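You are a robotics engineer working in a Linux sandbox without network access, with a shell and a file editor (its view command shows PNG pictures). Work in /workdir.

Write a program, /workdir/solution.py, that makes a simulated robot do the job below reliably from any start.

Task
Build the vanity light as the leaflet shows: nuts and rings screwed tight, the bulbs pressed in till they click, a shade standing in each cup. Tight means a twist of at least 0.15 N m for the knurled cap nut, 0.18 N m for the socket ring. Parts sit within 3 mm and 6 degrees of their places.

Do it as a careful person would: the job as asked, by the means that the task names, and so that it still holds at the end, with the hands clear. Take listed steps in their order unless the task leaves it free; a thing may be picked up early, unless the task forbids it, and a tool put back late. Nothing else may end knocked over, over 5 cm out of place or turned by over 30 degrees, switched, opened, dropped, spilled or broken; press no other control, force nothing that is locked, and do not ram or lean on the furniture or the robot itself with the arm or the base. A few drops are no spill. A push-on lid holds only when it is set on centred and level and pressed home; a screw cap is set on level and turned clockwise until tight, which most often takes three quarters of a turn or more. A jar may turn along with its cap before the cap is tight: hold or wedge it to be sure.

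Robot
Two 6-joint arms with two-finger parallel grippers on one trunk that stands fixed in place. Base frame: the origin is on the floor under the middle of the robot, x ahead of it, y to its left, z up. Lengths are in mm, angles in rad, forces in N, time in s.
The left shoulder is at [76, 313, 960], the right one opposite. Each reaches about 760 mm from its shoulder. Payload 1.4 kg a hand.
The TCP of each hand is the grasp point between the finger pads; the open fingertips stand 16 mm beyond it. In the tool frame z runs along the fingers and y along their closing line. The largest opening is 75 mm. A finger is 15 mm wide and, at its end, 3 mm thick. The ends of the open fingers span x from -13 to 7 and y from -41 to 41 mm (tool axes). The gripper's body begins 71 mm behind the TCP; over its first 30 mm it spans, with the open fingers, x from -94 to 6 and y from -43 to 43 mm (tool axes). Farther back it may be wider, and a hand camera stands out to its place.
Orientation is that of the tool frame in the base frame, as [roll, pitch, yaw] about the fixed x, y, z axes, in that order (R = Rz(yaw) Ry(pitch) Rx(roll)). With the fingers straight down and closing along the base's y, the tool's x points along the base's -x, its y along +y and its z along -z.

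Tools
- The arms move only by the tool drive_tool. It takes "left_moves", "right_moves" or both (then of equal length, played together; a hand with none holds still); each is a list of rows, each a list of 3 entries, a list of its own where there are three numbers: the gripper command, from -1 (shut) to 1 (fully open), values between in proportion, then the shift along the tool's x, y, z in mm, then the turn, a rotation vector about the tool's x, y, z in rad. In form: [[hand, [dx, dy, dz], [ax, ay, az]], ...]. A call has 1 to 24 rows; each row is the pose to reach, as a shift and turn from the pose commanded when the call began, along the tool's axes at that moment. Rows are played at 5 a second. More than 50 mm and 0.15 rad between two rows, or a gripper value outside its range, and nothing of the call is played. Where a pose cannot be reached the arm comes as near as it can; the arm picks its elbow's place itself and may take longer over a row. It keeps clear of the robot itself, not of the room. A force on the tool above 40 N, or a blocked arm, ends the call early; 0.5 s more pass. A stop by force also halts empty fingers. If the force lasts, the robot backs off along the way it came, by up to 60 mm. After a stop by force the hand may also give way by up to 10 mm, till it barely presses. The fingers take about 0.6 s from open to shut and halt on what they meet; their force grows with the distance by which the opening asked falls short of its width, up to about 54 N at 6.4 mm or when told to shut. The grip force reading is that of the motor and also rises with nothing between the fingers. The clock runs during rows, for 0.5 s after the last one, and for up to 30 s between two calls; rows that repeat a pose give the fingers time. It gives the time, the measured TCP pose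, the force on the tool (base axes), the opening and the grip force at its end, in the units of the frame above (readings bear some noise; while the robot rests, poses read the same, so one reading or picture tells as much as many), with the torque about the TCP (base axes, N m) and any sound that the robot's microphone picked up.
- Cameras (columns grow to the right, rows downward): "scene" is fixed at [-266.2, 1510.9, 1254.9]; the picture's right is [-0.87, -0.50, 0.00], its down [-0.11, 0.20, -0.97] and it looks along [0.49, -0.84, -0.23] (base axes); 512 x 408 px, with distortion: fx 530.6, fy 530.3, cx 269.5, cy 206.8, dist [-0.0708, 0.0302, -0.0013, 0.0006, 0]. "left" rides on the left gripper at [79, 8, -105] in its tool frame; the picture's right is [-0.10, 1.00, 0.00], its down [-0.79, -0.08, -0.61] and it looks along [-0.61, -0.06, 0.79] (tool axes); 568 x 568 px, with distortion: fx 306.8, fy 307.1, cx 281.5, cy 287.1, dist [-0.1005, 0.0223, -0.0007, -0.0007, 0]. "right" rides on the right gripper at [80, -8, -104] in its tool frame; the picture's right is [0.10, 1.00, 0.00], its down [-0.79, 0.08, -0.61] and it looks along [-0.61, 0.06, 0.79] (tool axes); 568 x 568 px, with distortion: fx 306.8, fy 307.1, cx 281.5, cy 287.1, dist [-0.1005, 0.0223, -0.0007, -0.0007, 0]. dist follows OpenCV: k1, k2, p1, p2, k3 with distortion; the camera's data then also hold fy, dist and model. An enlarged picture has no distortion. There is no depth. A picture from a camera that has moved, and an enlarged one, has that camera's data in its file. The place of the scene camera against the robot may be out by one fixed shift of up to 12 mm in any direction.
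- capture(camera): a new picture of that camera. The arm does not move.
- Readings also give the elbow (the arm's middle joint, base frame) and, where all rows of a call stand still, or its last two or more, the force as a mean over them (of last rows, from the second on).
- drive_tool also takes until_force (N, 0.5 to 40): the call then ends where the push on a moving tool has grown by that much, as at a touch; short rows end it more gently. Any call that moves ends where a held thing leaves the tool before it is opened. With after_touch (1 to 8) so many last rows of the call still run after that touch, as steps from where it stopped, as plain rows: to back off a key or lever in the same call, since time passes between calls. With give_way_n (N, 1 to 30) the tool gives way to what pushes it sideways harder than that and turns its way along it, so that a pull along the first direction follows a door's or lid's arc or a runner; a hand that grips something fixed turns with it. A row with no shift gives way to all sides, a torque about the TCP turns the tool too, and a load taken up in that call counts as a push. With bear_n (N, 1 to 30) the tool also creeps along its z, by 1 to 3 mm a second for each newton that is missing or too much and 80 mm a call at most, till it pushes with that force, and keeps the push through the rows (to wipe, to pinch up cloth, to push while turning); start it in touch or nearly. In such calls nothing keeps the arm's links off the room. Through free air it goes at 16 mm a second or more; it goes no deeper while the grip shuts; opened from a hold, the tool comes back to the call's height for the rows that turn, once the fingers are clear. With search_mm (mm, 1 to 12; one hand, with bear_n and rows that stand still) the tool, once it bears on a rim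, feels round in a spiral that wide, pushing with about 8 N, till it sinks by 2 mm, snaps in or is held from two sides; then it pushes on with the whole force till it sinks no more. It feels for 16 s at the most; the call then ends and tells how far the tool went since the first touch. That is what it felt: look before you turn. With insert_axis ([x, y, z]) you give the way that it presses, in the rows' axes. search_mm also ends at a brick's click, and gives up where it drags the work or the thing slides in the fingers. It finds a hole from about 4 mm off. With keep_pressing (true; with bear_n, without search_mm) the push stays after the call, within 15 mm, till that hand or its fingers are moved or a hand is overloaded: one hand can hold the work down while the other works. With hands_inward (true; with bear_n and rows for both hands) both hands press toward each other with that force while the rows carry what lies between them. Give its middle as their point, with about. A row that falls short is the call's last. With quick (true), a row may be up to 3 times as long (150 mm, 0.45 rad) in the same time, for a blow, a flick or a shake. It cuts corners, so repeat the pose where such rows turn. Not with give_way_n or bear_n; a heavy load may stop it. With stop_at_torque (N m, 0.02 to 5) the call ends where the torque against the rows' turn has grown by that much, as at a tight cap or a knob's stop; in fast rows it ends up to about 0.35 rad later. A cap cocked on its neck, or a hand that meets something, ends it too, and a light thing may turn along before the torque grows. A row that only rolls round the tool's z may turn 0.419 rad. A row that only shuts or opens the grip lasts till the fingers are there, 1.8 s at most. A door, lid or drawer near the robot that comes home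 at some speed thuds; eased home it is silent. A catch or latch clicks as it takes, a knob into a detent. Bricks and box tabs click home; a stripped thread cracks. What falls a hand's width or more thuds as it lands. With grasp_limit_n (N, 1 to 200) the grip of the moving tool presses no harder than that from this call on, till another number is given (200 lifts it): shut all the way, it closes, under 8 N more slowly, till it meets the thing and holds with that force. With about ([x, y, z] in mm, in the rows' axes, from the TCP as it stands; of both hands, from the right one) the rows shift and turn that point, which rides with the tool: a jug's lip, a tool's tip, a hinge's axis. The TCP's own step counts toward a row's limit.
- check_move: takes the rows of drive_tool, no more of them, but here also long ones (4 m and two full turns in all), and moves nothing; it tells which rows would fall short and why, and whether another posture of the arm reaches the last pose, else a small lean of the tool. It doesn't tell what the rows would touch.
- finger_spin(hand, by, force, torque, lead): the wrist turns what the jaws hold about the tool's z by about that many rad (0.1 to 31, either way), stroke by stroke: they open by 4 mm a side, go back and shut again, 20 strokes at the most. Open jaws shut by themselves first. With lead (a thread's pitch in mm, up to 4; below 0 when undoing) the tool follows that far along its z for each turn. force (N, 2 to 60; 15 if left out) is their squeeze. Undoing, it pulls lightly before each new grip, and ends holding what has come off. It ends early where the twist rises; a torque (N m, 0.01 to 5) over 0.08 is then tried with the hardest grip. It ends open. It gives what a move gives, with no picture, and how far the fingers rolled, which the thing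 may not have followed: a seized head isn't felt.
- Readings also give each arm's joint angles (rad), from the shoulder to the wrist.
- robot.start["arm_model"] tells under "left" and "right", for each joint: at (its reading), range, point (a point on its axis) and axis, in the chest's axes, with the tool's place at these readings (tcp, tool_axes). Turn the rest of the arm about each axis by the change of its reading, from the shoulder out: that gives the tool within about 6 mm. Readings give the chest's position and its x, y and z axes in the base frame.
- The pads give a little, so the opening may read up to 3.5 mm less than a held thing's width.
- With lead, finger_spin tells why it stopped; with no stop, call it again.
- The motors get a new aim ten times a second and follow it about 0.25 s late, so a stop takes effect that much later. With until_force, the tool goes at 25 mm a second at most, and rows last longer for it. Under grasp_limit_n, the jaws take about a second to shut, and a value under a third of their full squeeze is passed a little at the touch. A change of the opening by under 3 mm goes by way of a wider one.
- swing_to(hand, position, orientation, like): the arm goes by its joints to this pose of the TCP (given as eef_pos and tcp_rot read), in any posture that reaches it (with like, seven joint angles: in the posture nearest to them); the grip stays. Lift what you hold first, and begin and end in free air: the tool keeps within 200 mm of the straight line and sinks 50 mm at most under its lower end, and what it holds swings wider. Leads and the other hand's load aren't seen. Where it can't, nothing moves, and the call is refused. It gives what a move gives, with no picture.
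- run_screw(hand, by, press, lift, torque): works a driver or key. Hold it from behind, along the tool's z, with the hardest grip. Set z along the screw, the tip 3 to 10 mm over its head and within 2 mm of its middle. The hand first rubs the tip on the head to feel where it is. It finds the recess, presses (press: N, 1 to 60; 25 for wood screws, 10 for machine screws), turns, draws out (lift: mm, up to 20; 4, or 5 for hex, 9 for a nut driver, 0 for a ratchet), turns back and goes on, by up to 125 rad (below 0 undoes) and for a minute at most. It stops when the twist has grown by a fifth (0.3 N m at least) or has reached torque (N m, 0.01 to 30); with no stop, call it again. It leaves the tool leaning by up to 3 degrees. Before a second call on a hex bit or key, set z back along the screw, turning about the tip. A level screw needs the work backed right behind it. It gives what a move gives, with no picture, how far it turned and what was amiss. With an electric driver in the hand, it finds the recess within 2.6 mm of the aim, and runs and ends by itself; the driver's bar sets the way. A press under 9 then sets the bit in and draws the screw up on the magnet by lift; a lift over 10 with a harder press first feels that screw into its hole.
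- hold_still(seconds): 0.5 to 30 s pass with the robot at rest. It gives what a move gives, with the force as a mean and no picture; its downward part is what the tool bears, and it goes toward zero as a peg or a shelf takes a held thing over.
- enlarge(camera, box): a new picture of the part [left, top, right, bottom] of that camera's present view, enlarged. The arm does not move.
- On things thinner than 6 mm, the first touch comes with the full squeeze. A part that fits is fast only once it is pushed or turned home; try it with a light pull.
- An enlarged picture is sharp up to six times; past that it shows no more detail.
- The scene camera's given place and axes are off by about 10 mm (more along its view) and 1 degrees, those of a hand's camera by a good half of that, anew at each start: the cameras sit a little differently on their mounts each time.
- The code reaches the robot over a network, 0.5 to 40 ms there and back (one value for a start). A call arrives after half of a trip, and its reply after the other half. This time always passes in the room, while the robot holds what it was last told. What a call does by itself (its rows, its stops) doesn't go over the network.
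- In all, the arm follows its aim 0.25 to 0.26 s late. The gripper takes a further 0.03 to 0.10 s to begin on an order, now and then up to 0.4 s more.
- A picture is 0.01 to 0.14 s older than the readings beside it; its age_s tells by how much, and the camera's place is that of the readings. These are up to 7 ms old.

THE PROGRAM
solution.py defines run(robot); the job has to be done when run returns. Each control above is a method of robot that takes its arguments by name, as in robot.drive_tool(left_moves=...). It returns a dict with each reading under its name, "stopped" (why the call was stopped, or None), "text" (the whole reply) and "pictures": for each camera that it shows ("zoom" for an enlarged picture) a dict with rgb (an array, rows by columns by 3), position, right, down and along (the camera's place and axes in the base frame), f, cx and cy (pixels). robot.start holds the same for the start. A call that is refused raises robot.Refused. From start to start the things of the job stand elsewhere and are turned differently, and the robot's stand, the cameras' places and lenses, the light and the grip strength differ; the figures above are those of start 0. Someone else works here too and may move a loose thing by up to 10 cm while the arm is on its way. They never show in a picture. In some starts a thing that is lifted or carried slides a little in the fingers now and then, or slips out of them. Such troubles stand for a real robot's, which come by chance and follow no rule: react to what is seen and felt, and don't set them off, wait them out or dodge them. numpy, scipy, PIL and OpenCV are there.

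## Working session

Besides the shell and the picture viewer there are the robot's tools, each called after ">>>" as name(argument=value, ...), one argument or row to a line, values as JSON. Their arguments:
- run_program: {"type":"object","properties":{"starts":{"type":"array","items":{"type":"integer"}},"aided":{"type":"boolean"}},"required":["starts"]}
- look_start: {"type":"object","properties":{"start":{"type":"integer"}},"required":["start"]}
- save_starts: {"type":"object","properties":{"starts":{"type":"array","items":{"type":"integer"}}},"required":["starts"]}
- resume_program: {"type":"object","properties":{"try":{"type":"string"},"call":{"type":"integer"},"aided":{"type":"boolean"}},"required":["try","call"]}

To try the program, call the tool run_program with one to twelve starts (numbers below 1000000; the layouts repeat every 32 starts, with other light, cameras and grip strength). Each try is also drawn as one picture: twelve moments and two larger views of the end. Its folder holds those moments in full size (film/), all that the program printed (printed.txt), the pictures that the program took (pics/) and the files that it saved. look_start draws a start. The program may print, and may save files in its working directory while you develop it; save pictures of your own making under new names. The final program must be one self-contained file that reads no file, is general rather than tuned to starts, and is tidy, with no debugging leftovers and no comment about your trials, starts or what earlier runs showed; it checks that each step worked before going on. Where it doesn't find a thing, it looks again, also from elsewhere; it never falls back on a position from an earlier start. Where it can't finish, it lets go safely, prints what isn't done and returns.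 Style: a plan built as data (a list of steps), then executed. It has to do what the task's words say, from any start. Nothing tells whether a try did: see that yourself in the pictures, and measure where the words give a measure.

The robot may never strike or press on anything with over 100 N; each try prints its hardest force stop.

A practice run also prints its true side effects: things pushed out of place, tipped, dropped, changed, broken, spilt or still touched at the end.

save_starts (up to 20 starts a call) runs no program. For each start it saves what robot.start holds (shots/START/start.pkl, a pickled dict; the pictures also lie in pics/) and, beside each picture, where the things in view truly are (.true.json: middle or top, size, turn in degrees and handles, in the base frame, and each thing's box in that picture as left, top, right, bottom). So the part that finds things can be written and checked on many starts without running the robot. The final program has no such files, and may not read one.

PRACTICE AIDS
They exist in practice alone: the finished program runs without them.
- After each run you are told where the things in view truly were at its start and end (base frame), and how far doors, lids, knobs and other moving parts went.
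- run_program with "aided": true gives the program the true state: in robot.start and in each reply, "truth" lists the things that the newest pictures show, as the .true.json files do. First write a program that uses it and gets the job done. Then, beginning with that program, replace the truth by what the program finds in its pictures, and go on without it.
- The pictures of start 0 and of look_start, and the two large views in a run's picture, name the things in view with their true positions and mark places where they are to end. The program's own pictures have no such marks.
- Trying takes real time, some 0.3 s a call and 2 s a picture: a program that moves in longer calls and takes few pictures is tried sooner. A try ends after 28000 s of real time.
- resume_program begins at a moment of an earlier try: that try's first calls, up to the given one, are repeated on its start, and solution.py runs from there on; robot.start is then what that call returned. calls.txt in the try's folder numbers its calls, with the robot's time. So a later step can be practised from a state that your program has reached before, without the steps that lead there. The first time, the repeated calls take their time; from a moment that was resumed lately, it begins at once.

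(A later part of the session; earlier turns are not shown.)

```bash
cd /workdir; ls; ls dev dev/src; wc -l dev/src/*.py; cat dev/harness.py; cat dev/x1.py
```

```text
dev
pics
runs
shots
solution.py
start0
view
dev:
build.py
c1.pkl
c1.py
c2.py
c3.py
c3_14.pkl
c3_2.pkl
c3_9.pkl
c4.py
ed.py
f1.py
f2.py
f3.py
g1.pkl
g1.py
g2.py
g3.pkl
g3.py
gfit.py
harness.py
k1.py
k2.py
k3.py
kin.py
kin0.py
lg
lib.py
mont.py
ov.py
p1.py
s1.py
s2.py
s3.py
s4.py
src
src_v1
t1.py
t2.py
t3.py
t4.py
t5.py
tile.py
u.py
v1.py
v2.py
v3.py
v4.py
v5.py
v6.py
vis0.py
x1.py
x2.py
x3.py
x4.py
x5.py
x6.py
x7.py
x8.py
x9.py
x_survey.py

dev/src:
a_geometry.py
b_shapes.py
c_vision.py
d_belief.py
e_arm.py
f_scene.py
g_survey.py
h_planning.py
i_skills.py
j_plan.py
  173 dev/src/a_geometry.py
  254 dev/src/b_shapes.py
  154 dev/src/c_vision.py
   91 dev/src/d_belief.py
  255 dev/src/e_arm.py
  103 dev/src/f_scene.py
  185 dev/src/g_survey.py
  231 dev/src/h_planning.py
  317 dev/src/i_skills.py
   65 dev/src/j_plan.py
 1828 total
# ---------------- development harness ----------------
import pickle,io,os,time,traceback,json
np.set_printoptions(precision=2,suppress=True,linewidth=200,sign=' ')
DEV=dict(calls=0,t=0,pics=0,robot=None,overlays=True)
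def say(*a):
    with open('log.txt','a') as f: print('%4d %6.1f'%(DEV['calls'],DEV['t']),*[('%.2f'%x if isinstance(x,float) else x) for x in a],file=f)
def tw(v): return np.r_[v[:3],np.degrees(v[3:])]
class Proxy:
    def __init__(s,r): s.start=r.start;s.Refused=r.Refused
    def __reduce__(s): return (get_proxy,())
    def __getattr__(s,name):
        def call(**k):
            try: r=getattr(DEV['robot'],name)(**k)
            except s.Refused as e: say('REFUSED',name,str(e)[:300]);raise
            finally: DEV['calls']+=1
            DEV['t']=r.get('t',DEV['t']);DEV['last']=r
            if r.get('truth'): DEV['truth']=r['truth']
            extra=[l for l in r.get('text','').split('\n') if l and not l.startswith(('t:','left_','right_','chest','left joints','right joints')) and name not in('capture','enlarge')]
            if extra or r.get('stopped'): say('  TEXT',name,r.get('stopped'),' | '.join(extra)[:400])
            return r
        return call
def get_proxy(): return DEV['proxy']
def overlay(s,view,things,cam=None):
    cam=view.arm.camera.pose();hands=s.hands(cam);im=view.rgb.copy()
    for t in things:
        o=view.outline(t.shape,inverse(cam)@t.pose(),s.blockers(cam,t.middle(),t.radius,t)+hands)
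        for p in o.pixels: cv2.circle(im,tuple(np.int32(p*16)),16,(0,255,0) if t.kind!='base' else (0,120,255),-1,cv2.LINE_AA,4)
    return im
def wrap(cls,name,after=None,before=None):
    if not hasattr(cls,name): return
    f=getattr(cls,name);static=isinstance(cls.__dict__.get(name),staticmethod)
    def g(*a,**k):
        m=before(*a,**k) if before else None
        try: r=f(*a,**k)
        except Trouble as e:
            if not getattr(e,'told',0): say('TROUBLE in',name,e);e.told=1
            raise
        if after: after(r,m,*a,**k)
        return r
    setattr(cls,name,staticmethod(g) if static else g)
def _obs(r,m,s,view,things,*a,**k):
    say('  see',view.arm.side[0],'wide' if view.distortion.any() else 'zoom',' '.join('%s%.2f'%(t.kind[:3],q) for t,q in r.items()))
    if DEV['overlays']:
        os.makedirs('ov',exist_ok=True);cv2.imwrite('ov/%04d.jpg'%DEV['calls'],overlay(s,view,things)[...,::-1],[1,88])
wrap(Scene,'observe',_obs)
def _fol(r,m,arm,path,*a,**k):
    T=arm.pose();W=arm.pose(np.array(path[-1]))
    say('  mv',arm.side[0],len(path),'at',T[:3,3].round(0),'asked',((path[-1]-m)*1e3).round(0),'err',((arm.joints-path[-1])*1e3).round(0),(T-W)[:3,3].round(1),'lag',((arm.aim-arm.joints)*1e3).round(0),'F',arm.reply[arm.side+'_contact_force'],'w',arm.opening)
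wrap(Arm,"follow",_fol,lambda arm,*a,**k:arm.joints.copy())
wrap(Arm,'set_grip',lambda r,m,arm,*a,**k:say('  grip',arm.side[0],a,arm.opening,arm.reply[arm.side+'_finger_force']))
def brief(x):
    if isinstance(x,Arm): return x.side
    if isinstance(x,Thing): return '%s(%d,%d,%d)'%(x.kind,*x.pose()[:3,3])
    if isinstance(x,(int,float,str)): return str(x)[:12]
    if hasattr(x,'kind'): return x.kind
    return ''
for _n in ('take_stock','find_base','pick','set_down','enter','lower','let_go','withdraw','tighten','check_around','fetch','check_seat','press_home'):
    wrap(Worker,_n,None,lambda *a,_n=_n,**k:say(_n,' '.join(brief(x) for x in a[1:])))
wrap(Worker,'take_stock',lambda r,m,w:say('scene',[brief(t) for t in w.scene.things]))
_print=print
def print(*a,**k):
    if not k: say('PRINT',*a)
    _print(*a,**k)
Worker.report=lambda s,*a:say('  >>',*[tw(x) if isinstance(x,np.ndarray) and x.shape==(6,) else x for x in a])
class Loader(pickle.Unpickler):
    def find_class(s,module,name):
        if module=='DEVMAIN': return globals()[name]
        return super().find_class(module,name)
import sys,types
_m=sys.modules['DEVMAIN']=types.ModuleType('DEVMAIN')
for _k,_v in list(globals().items()):
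    if (isinstance(_v,type) and _v.__module__==Worker.__module__) or _k=='get_proxy': _v.__module__='DEVMAIN';setattr(_m,_k,_v)
class Saver(pickle.Pickler):
    def persistent_id(s,o): return next((k for k,v in SHAPES.items() if v is o),None) if isinstance(o,Shape) else None
Loader.persistent_load=lambda s,k:SHAPES[k]
def checkpoint(w,tag,**extra):
    os.makedirs('cp',exist_ok=True);Saver(open('cp/%d.pkl'%DEV['calls'],'wb')).dump((DEV['calls'],w,extra));say('CHECKPOINT',tag,'cpu %.0f'%time.process_time())
def begin(robot,resume=None):
    DEV['robot']=robot;DEV['proxy']=Proxy(robot)
    if resume:
        DEV['calls'],w,extra=Loader(open(resume,'rb')).load();return w,extra
    return Worker(DEV['proxy'],list(dict.fromkeys((s.kind,s.place) for s in PLAN))),{}
def guarded(f):
    def run(robot):
        try: f(robot)
        except Exception: say(traceback.format_exc());_print(traceback.format_exc()[-300:])
    return run
def steps(w,todo):
    for i in todo:
        say('STEP',i,describe(PLAN[i]));checkpoint(w,'step %d'%i,step=i)
        if not w.carry_out(PLAN[i]): return False
    checkpoint(w,'end');return True
ATTEMPTS=2
@guarded
def run(robot):
    w,_=begin(robot);w.take_stock()
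    steps(w,[0,1,2,5,8,11])
```

```bash
cd /workdir/dev/src; cat i_skills.py j_plan.py
```

```text
# --------------------------------------------------------------------------
# The worker: looking round, fetching parts and fitting them
# --------------------------------------------------------------------------

# Places to look at, ahead of and beside the base's middle, with the heading, slant and distance of the look.
LOOKS = np.array([(-60, 0, -0.5, 0.7, 450), (-40, 30, -1.3, 0.5, 380), (-50, 60, 0.1, 0.45, 330),
                  (-20, -20, -0.8, 0.85, 300), (-170, 40, 0.45, 0.25, 330), (-150, 230, 0, 0.25, 340),
                  (70, 260, 0, 0.65, 370), (-70, 260, -1.3, 0.5, 360), (-10, 200, -0.7, 0.45, 330)])
LOOK_SPREAD = np.array([40, 40, 0.35, 0.12, 30])
# The fixtures: where to expect each from the base's middle, its turn, and how far off that may be.
FIXTURES = [('table', (-280, 0, 0), 0, on_table(8, 0.01)),
            ('left leaflet', (55, 195, 0), 0, np.array([12, 12, 0.1, 0.002, 0.04, 0.005])),
            ('right leaflet', (55, -195, 0), 0, np.array([12, 12, 0.1, 0.002, 0.04, 0.005])),
            ('rack', (-90, 0, 0), -np.pi / 2, on_table(10, 0.03))]
GRIP_PLAY = np.array([1.0, 0.1, 1.0, 0.005, 0.03, 0.005])  # how a part can move between the pads
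TIGHT_TWIST = 0.34  # N m, about twice what the leaflet asks for


class Worker:
    def __init__(self, robot, needed):
        """`needed` lists the kind and the place of each part of the lamp."""
        self.scene = Scene(robot)
        self.planner = Planner(self.scene)
        self.scene.base = self.scene.add('base', pose((560, -40, TABLE_HEIGHT), about(UP, -np.pi / 2)), on_table(55, 0.03))
        self.needed, self.mounted, self.fixtures = needed, {}, []

    def beside_base(self, place, yaw=0.0):
        return self.scene.base.pose() @ pose(rotation=about(UP, np.pi / 2)) @ pose(place, about(UP, yaw))

    def offset(self, part, place):
        """Where a part is from a pose on the base."""
        return (inverse(self.scene.base.pose() @ place) @ part.pose())[:3, 3]

    def report(self, *what):
        pass

    # Getting about

    def park(self, arm):
        parked = arm.solve(pose((300, 450 * arm.sign, 1020), tool_axes(0, 0.2)))
        if np.abs(arm.joints - parked).max() > 0.1:
            path = self.planner.way(arm, parked)
            if path is None:
                raise Trouble(f'the {arm.side} arm has no clear way out')
            arm.go(path)

    def travel(self, arm, joints):
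        self.park(arm.partner)
        path = self.planner.way(arm, joints)
        if path is None:
            raise Trouble(f'the {arm.side} arm has no clear way')
        arm.go(path)

    # Looking

    def look_at(self, arm, ahead, aside, heading, slant, distance):
        """A picture of a place near the base, which also calibrates the arm; None if that fails."""
        target = self.beside_base((ahead, aside * arm.sign, 0))[:3, 3]
        joints = self.planner.viewpoint(arm, target, heading * arm.sign, slant, distance, TABLE_HEIGHT + 160)
        if joints is None or self.planner.way(arm, joints) is None:
            return None
        arm.grip = FULL_OPENING
        self.travel(arm, joints)
        view = arm.picture()
        self.scene.see_fingers(view)
        tries, enough = (2, GOOD_FIT) if arm.calibrated else (30, SURE_FIT)
        arm.calibrated |= self.scene.observe(view, [self.scene.base], 10000, tries, enough).get(self.scene.base, 0) > enough
        return view if arm.calibrated else None

    def find_base(self, looks):
        for arm in self.scene.arms:
            self.park(arm.partner)
            if any(self.look_at(arm, *look) for look in looks):
                self.fixtures = [self.scene.add(kind, self.beside_base(place, yaw), on_table(1), self.scene.base)
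                                 for kind, place, yaw, _ in FIXTURES]
                self.scene.table = self.fixtures[0]
                return
        raise Trouble('the base is not in sight')

    def take_stock(self):
        """Brings the scene up to date; while parts are missing, looks again from other places."""
        for stray in (0, 1, 1.5):
            looks = LOOKS + stray * LOOK_SPREAD * self.scene.random.normal(size=LOOKS.shape)
            if not self.fixtures:
                self.find_base(looks)
            survey = Survey(self.scene)
            for arm in self.scene.arms:
                self.park(arm.partner)
                for view in filter(None, (self.look_at(arm, *look) for look in looks)):
                    survey.keep(view)
            if not self.find_parts(survey):
                return

    def find_parts(self, survey):
        """Keeps the loose parts that the survey confirms and seeks the others; returns the kinds not found."""
        for part in self.scene.loose():
            if not survey.refit(part, part.pose(), resting_spread(part.kind, part.pose(), 2), 0.8 * sure_find(part.kind)):
                self.scene.things.remove(part)
        known = Counter(thing.kind for thing in self.scene.things)
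        missing = list((Counter(kind for kind, _ in self.needed) - known).elements())
        self.fit_fixtures(survey)
        if 'bar' in missing:
            survey.accept(survey.find_bar(self.beside_base((-220, 0, 0), -np.pi / 2)), missing)
        survey.find_parts(missing)
        self.fit_fixtures(survey)
        self.report('missing', missing)
        return missing

    def fit_fixtures(self, survey):
        for thing, (_, place, yaw, spread) in zip(self.fixtures, FIXTURES):
            survey.refit(thing, self.beside_base(place, yaw), spread, 0.3)

    def check_around(self, arm, point):
        """Makes sure that the loose parts near a point still stand where they stood."""
        fits = self.scene.observe(arm.picture(), [self.scene.base] + self.scene.loose(), tries=3)
        for part, quality in fits.items():
            if part is not self.scene.base and quality < GOOD_FIT and length(part.middle() - point) < 200:
                self.measure(arm, part, [part], resting_spread(part.kind, part.pose(), 1.5), 0.25)

    def measure(self, arm, part, things, spread, enough=GOOD_FIT, axes=None):
        """Fits a part and some other things in a close view, more widely if the first try fails."""
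        view = arm.picture() if part.kind == 'bar' else arm.close_up(part.middle(), max(100, 2.6 * part.radius))
        for widening, tries in ((1, 1), (3, 8)):
            part.loosen(widening * np.asarray(spread), axes)
            if self.scene.observe(view, things, tries=tries).get(part, 0) > enough:
                return
            things = [part]
        raise Trouble(f'the {part.kind} is not where it should be')

    def inspect(self, arm, play):
        """Measures the carried part against the base."""
        self.measure(arm, arm.held, [self.scene.base, arm.held], play * GRIP_PLAY, 0.3, arm.pose() @ pose(PINCH))

    # Taking and leaving

    def settle(self, arm, tool):
        """Takes the pinch the last few millimetres down, without touching what is below."""
        wanted = tool @ pose(PINCH)
        for _ in range(3):
            lowered = arm.trimmed(pose(PINCH), wanted, [9, 9, 0.1, 9, 9, 9], SHOULDER)
            miss = difference(wanted, arm.pose(lowered) @ pose(PINCH))[:3]
            if abs(miss @ tool[:3, 1]) < 2 and abs(miss @ np.cross(tool[:3, 1], UP)) < 1.5:
                break
            arm.steady(arm.trimmed(pose(PINCH), wanted, [0.3, 0.3, 0.1, 0.01, 0.01, 0.02], SHOULDER + SMOOTH_JOINTS))
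        arm.sink((arm.pose() @ pose(PINCH) - wanted)[2, 3])

    def pick(self, arm, part, grasp):
        handling = HANDLING[part.kind]
        hover = arm.solve(raised(part.pose() @ grasp, HOVER))
        arm.grip = opening_for(part.kind)
        self.travel(arm, self.planner.drawn_back(arm, hover, TABLE_HEIGHT + 150, 0)[0])
        self.check_around(arm, part.middle())
        self.travel(arm, hover)
        self.measure(arm, part, [part], resting_spread(part.kind, part.pose(), 1))
        arm.glide(arm.before_sinking(part.pose() @ grasp, 6))
        self.measure(arm, part, [part], resting_spread(part.kind, part.pose(), 0.5), 0.3)
        self.settle(arm, part.pose() @ grasp)
        self.report('grasp', difference(part.pose() @ grasp @ pose(PINCH), arm.pose() @ pose(PINCH)))
        arm.set_grip(0, handling.squeeze)
        if abs(arm.opening - handling.width + 1) > 4:
            raise Trouble(f'the fingers missed the {part.kind}')
        self.take_over(arm, part)
        arm.glide(raised(arm.pose(), HOVER), 14)

    @staticmethod
    def take_over(arm, part):
        """Notes that a part now rides on the hand, centred between the pads."""
        pinch = arm.pose() @ pose(PINCH)
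        gripped = carry(inverse(part.pose()), pinch[:3, 3]) * ([1, 0, 1] if part.kind == 'bar' else UP)
        off_centre = carry(inverse(pinch) @ part.pose(), gripped)[1]
        part.put(shifted(part.pose(), -off_centre * pinch[:3, 1]), [1, 0.3, 1, 0.02, 0.04, 0.03], arm, pinch)
        arm.held = part

    def let_go(self, arm, where, rise):
        """Opens the hand from a part that comes to rest at this pose, and draws it up."""
        part, arm.held = arm.held, None
        part.put(where, on_table(1, 0.02), self.scene.base)
        arm.follow([arm.joints], rest=0)
        arm.set_grip(opening_for(part.kind))
        arm.glide(raised(arm.pose(), rise), 14)

    def set_down(self, arm, placing=None):
        """Stands the carried part on a free spot, if possible on one from which it can go to its place."""
        part, options = arm.held, []
        for spot, _, onward in self.planner.stopovers(part, 0 * GRASPS[part.kind][0][..., 0, 0] if placing is None else placing):
            cost, spin = self.planner.best_spin(arm, spot, HOVER)
            options.append((cost + min(onward, 9 * DETOUR), spot @ spin))
        cost, spot = min(options, key=lambda option: option[0], default=(np.inf, None))
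        if not np.isfinite(cost):
            raise Trouble(f'there is no room to set the {part.kind} down')
        self.travel(arm, arm.solve(shifted(spot, 25 * UP) @ inverse(part.anchor)))
        self.scene.observe(arm.picture(), [self.scene.base] + [other for other in self.scene.loose() if other is not part])
        self.inspect(arm, 2)
        arm.glide(arm.before_sinking(spot @ inverse(part.anchor), 6))
        self.settle(arm, shifted(spot, -UP) @ inverse(part.anchor))
        self.let_go(arm, shifted(spot, (part.pose() - spot)[:3, 3] * [1, 1, 0]), HOVER)

    def fetch(self, kind, x):
        """Takes a part in such a way that it can go to its place; returns the arm and the part's turn there."""
        places = [x] + [other for key, other in self.needed if key == kind and other != x and (kind, other) not in self.mounted]
        for _ in range(3):
            part, (cost, arm, grasp) = self.planner.choose(kind, places)
            self.report('choice', arm.side, cost, np.degrees(np.arctan2(-grasp[2, 0], -grasp[2, 2])), grasp[:3, 3])
            self.pick(arm, part, grasp)
            self.inspect(arm, 2)
            cost, spin = self.planner.best_spin(arm, *self.planner.placement(kind, x))
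            if cost < DETOUR:
                return arm, spin
            self.set_down(arm, self.planner.grasp_costs(kind, *self.planner.placement(kind, x)))
        raise Trouble(f'no grasp suits the {kind}')

    # Fitting

    def over(self, arm, place, height):
        """The tool pose that holds the carried part this high over a pose on the base."""
        return shifted(self.scene.base.pose() @ place, height * UP) @ inverse(arm.held.anchor)

    def aimed(self, arm, place):
        """Joints near the present ones that put the carried part at a pose on the base."""
        turns = {'bar': [0.004, 0.02, 0.001], 'bulb': [0.02, 0.02, 0.01]}.get(arm.held.kind, [0.02, 0.02, 0.05])
        return arm.trimmed(arm.held.anchor, self.scene.base.pose() @ place, [0.1] * 3 + turns, SHOULDER + SMOOTH_JOINTS)

    def enter(self, arm, mouth):
        """Gets the carried part into or over its mouth, searching ever wider."""
        part = arm.held
        for reach in (0.5, 2.5, 3.5) if part.kind == 'shade' else (1.8, 2.5, 3.5, 4.5):
            arm.glide(arm.before_sinking(self.over(arm, mouth, 0), 6), 6)
            self.inspect(arm, 0.7)
            arm.sweep(self.aimed(arm, shifted(mouth, -UP)), reach)
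            self.report('swept', reach, difference(part.pose(), self.scene.base.pose() @ mouth))
            arm.follow([self.aimed(arm, shifted(mouth, -5 * UP))], rest=2)
            self.inspect(arm, 0.7)
            self.report('entered', difference(part.pose(), self.scene.base.pose() @ mouth))
            if self.offset(part, mouth)[2] < -2:
                return
            arm.glide(raised(arm.pose(), 8), 6)
        raise Trouble(f'the {part.kind} did not go on')

    def lower(self, arm, place):
        """Lets the carried part slide down as far as the fingers can follow."""
        heights = np.arange(0, 9, 2.0)
        tools = np.array([self.over(arm, place, height) for height in heights])
        height = heights[np.argmax(self.scene.clearance(arm, arm.solve(tools), opening_for(arm.held.kind)) > 2)]
        if self.offset(arm.held, place)[2] > height + 2:
            arm.glide(self.over(arm, place, height), 6)
        for _ in range(3):
            self.report('lowered', height, self.offset(arm.held, place))
            if self.offset(arm.held, place)[2] < height + 2.5:
                return
            arm.sweep(self.aimed(arm, shifted(place, height * UP)), 0)
        raise Trouble(f'the {arm.held.kind} is stuck on its way down')

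    def check_seat(self, arm, part, place):
        self.measure(arm, part, [self.scene.base, part], [0.5, 0.5, 1.5, 0.01, 0.01, 0.005], 0.3)
        offset = self.offset(part, place)
        self.report('seat', offset)
        if length(offset[:2]) > 3 or abs(offset[2]) > 2.5:
            raise Trouble(f'the {part.kind} does not sit in its place')

    def put_on(self, kind, x):
        fit = FITS[kind]
        arm, spin = self.fetch(kind, x)
        part = arm.held
        clear, mouth, rest = (pose((x, 0, height)) @ spin for height in fit[:3])
        self.travel(arm, arm.solve(self.over(arm, clear, 18)))
        if kind != 'bar':
            self.scene.observe(arm.picture(), [self.scene.base])
        self.inspect(arm, 2)
        if fit.clear > fit.mouth:
            arm.glide(self.over(arm, mouth, 22))
            arm.steady(self.aimed(arm, shifted(mouth, 6 * UP)))
        self.enter(arm, mouth)
        self.lower(arm, rest)
        self.let_go(arm, self.scene.base.pose() @ rest, fit.clear + 12 - fit.rest)
        self.check_seat(arm, part, rest)
        part.fitted, self.mounted[kind, x] = True, part

    def screw_tight(self, kind, x):
        part, width = self.mounted[kind, x], HANDLING[kind].width
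        arm, tools = self.planner.stroke(kind, x)
        arm.grip = width + 10
        self.travel(arm, arm.solve(raised(self.scene.base.pose() @ tools[0], HOVER)))
        self.measure(arm, part, [self.scene.base, part], [0.2, 0.2, 3, 0, 0, 0], 0.3)
        arm.glide(self.scene.base.pose() @ tools[0])
        path = arm.solve(self.scene.base.pose() @ tools)
        arm.follow(spaced(path, 44))
        idle, turned, stroke = arm.twist(), 0.0, 0.08 * (len(tools) - 1)
        self.report('stroke', arm.side, stroke, idle, arm.pose()[2, :3])
        while turned < 30 * np.pi:
            twist = arm.stroke(path, width + 10, width - 4) - idle
            turned += stroke
            self.report('turned', turned, twist, arm.opening, arm.reply[arm.side + '_finger_force'])
            if twist > 0.13 and self.tighten(arm, path, width, idle):
                break
        else:
            raise Trouble(f'the {kind} turns without getting tight')
        arm.follow([arm.joints], rest=0)
        arm.set_grip(width + 10)
        arm.go(path[:np.argmin(length(path - arm.joints)) + 1][::-1])
        arm.glide(raised(arm.pose(), HOVER), 14)
        part.put(self.scene.base.pose() @ pose((x, 0, FITS[kind].seat)), [0.3, 0.3, 1, 0, 0, 0], self.scene.base)
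        self.check_seat(arm, part, pose((x, 0, FITS[kind].seat)))

    def tighten(self, arm, path, width, idle):
        """One stroke in small steps with the hardest grip; says if the twist got high enough."""
        arm.follow([arm.joints], rest=0)
        arm.set_grip(width + 10)
        arm.go(path[:np.argmin(length(path - arm.joints)) + 1][::-1], 44)
        arm.set_grip(0, 200)
        for joints in path[1:]:
            arm.follow([joints])
            self.report('tighten', arm.twist() - idle)
            if arm.twist() - idle > TIGHT_TWIST:
                return True
        return False

    # Getting out of trouble

    def withdraw(self, arm):
        """Frees a hand: what it still holds is set down on the table, and the arm is parked."""
        part = arm.held
        if part and arm.opening < HANDLING[part.kind].width - 5:
            arm.held = None
            part.put(part.pose(), on_table(1), self.scene.base)
        if not arm.held:
            arm.set_grip(arm.opening + 14)
        height = TABLE_HEIGHT + 150 + (part.radius if arm.held else 0)
        if arm.pose()[2, 3] < height:
            arm.go([self.planner.drawn_back(arm, arm.joints, z, 0)[0] for z in np.linspace(arm.pose()[2, 3], height, 6)], 14)
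        if arm.held:
            self.set_down(arm)
        self.park(arm)

    def carry_out(self, step):
        """Does one step; after trouble it frees the hands, looks round and tries again."""
        for attempt in range(ATTEMPTS):
            try:
                if attempt:
                    for arm in sorted(self.scene.arms, key=lambda arm: abs(arm.pose()[1, 3])):
                        self.withdraw(arm)
                if attempt or not self.fixtures:
                    self.take_stock()
                step.action(self, step.kind, step.place)
                return True
            except Trouble as trouble:
                print(f'{describe(step)}: {trouble}')
        return False


# --------------------------------------------------------------------------
# The job, in the leaflet's order. A place is measured along the base from its middle.
# --------------------------------------------------------------------------

Step = namedtuple('Step', 'action kind place')

LAMPS = (0.0, -110.0, 110.0)
ATTEMPTS = 5
PLAN = [
    Step(Worker.put_on, 'bar', 0.0),
    *(Step(action, 'nut', x) for x in STUDS for action in (Worker.put_on, Worker.screw_tight)),
    *(Step(Worker.put_on, 'sleeve', x) for x in LAMPS),
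    *(Step(Worker.put_on, 'cup', x) for x in LAMPS),
    *(Step(action, 'ring', x) for x in LAMPS for action in (Worker.put_on, Worker.screw_tight)),
    *(Step(Worker.put_on, 'bulb', x) for x in LAMPS),
    *(Step(Worker.put_on, 'shade', x) for x in LAMPS),
]


def describe(step):
    return f'{step.action.__name__.replace("_", " ")} the {step.kind} at {step.place:+.0f} mm'


def run(robot):
    worker = Worker(robot, list(dict.fromkeys((step.kind, step.place) for step in PLAN)))
    steps = list(PLAN)
    while steps and worker.carry_out(steps[0]):
        steps.pop(0)
    for arm in worker.scene.arms:
        worker.withdraw(arm)
    print('Not done: ' + '; '.join(map(describe, steps)) if steps else 'The lamp is built.')
```

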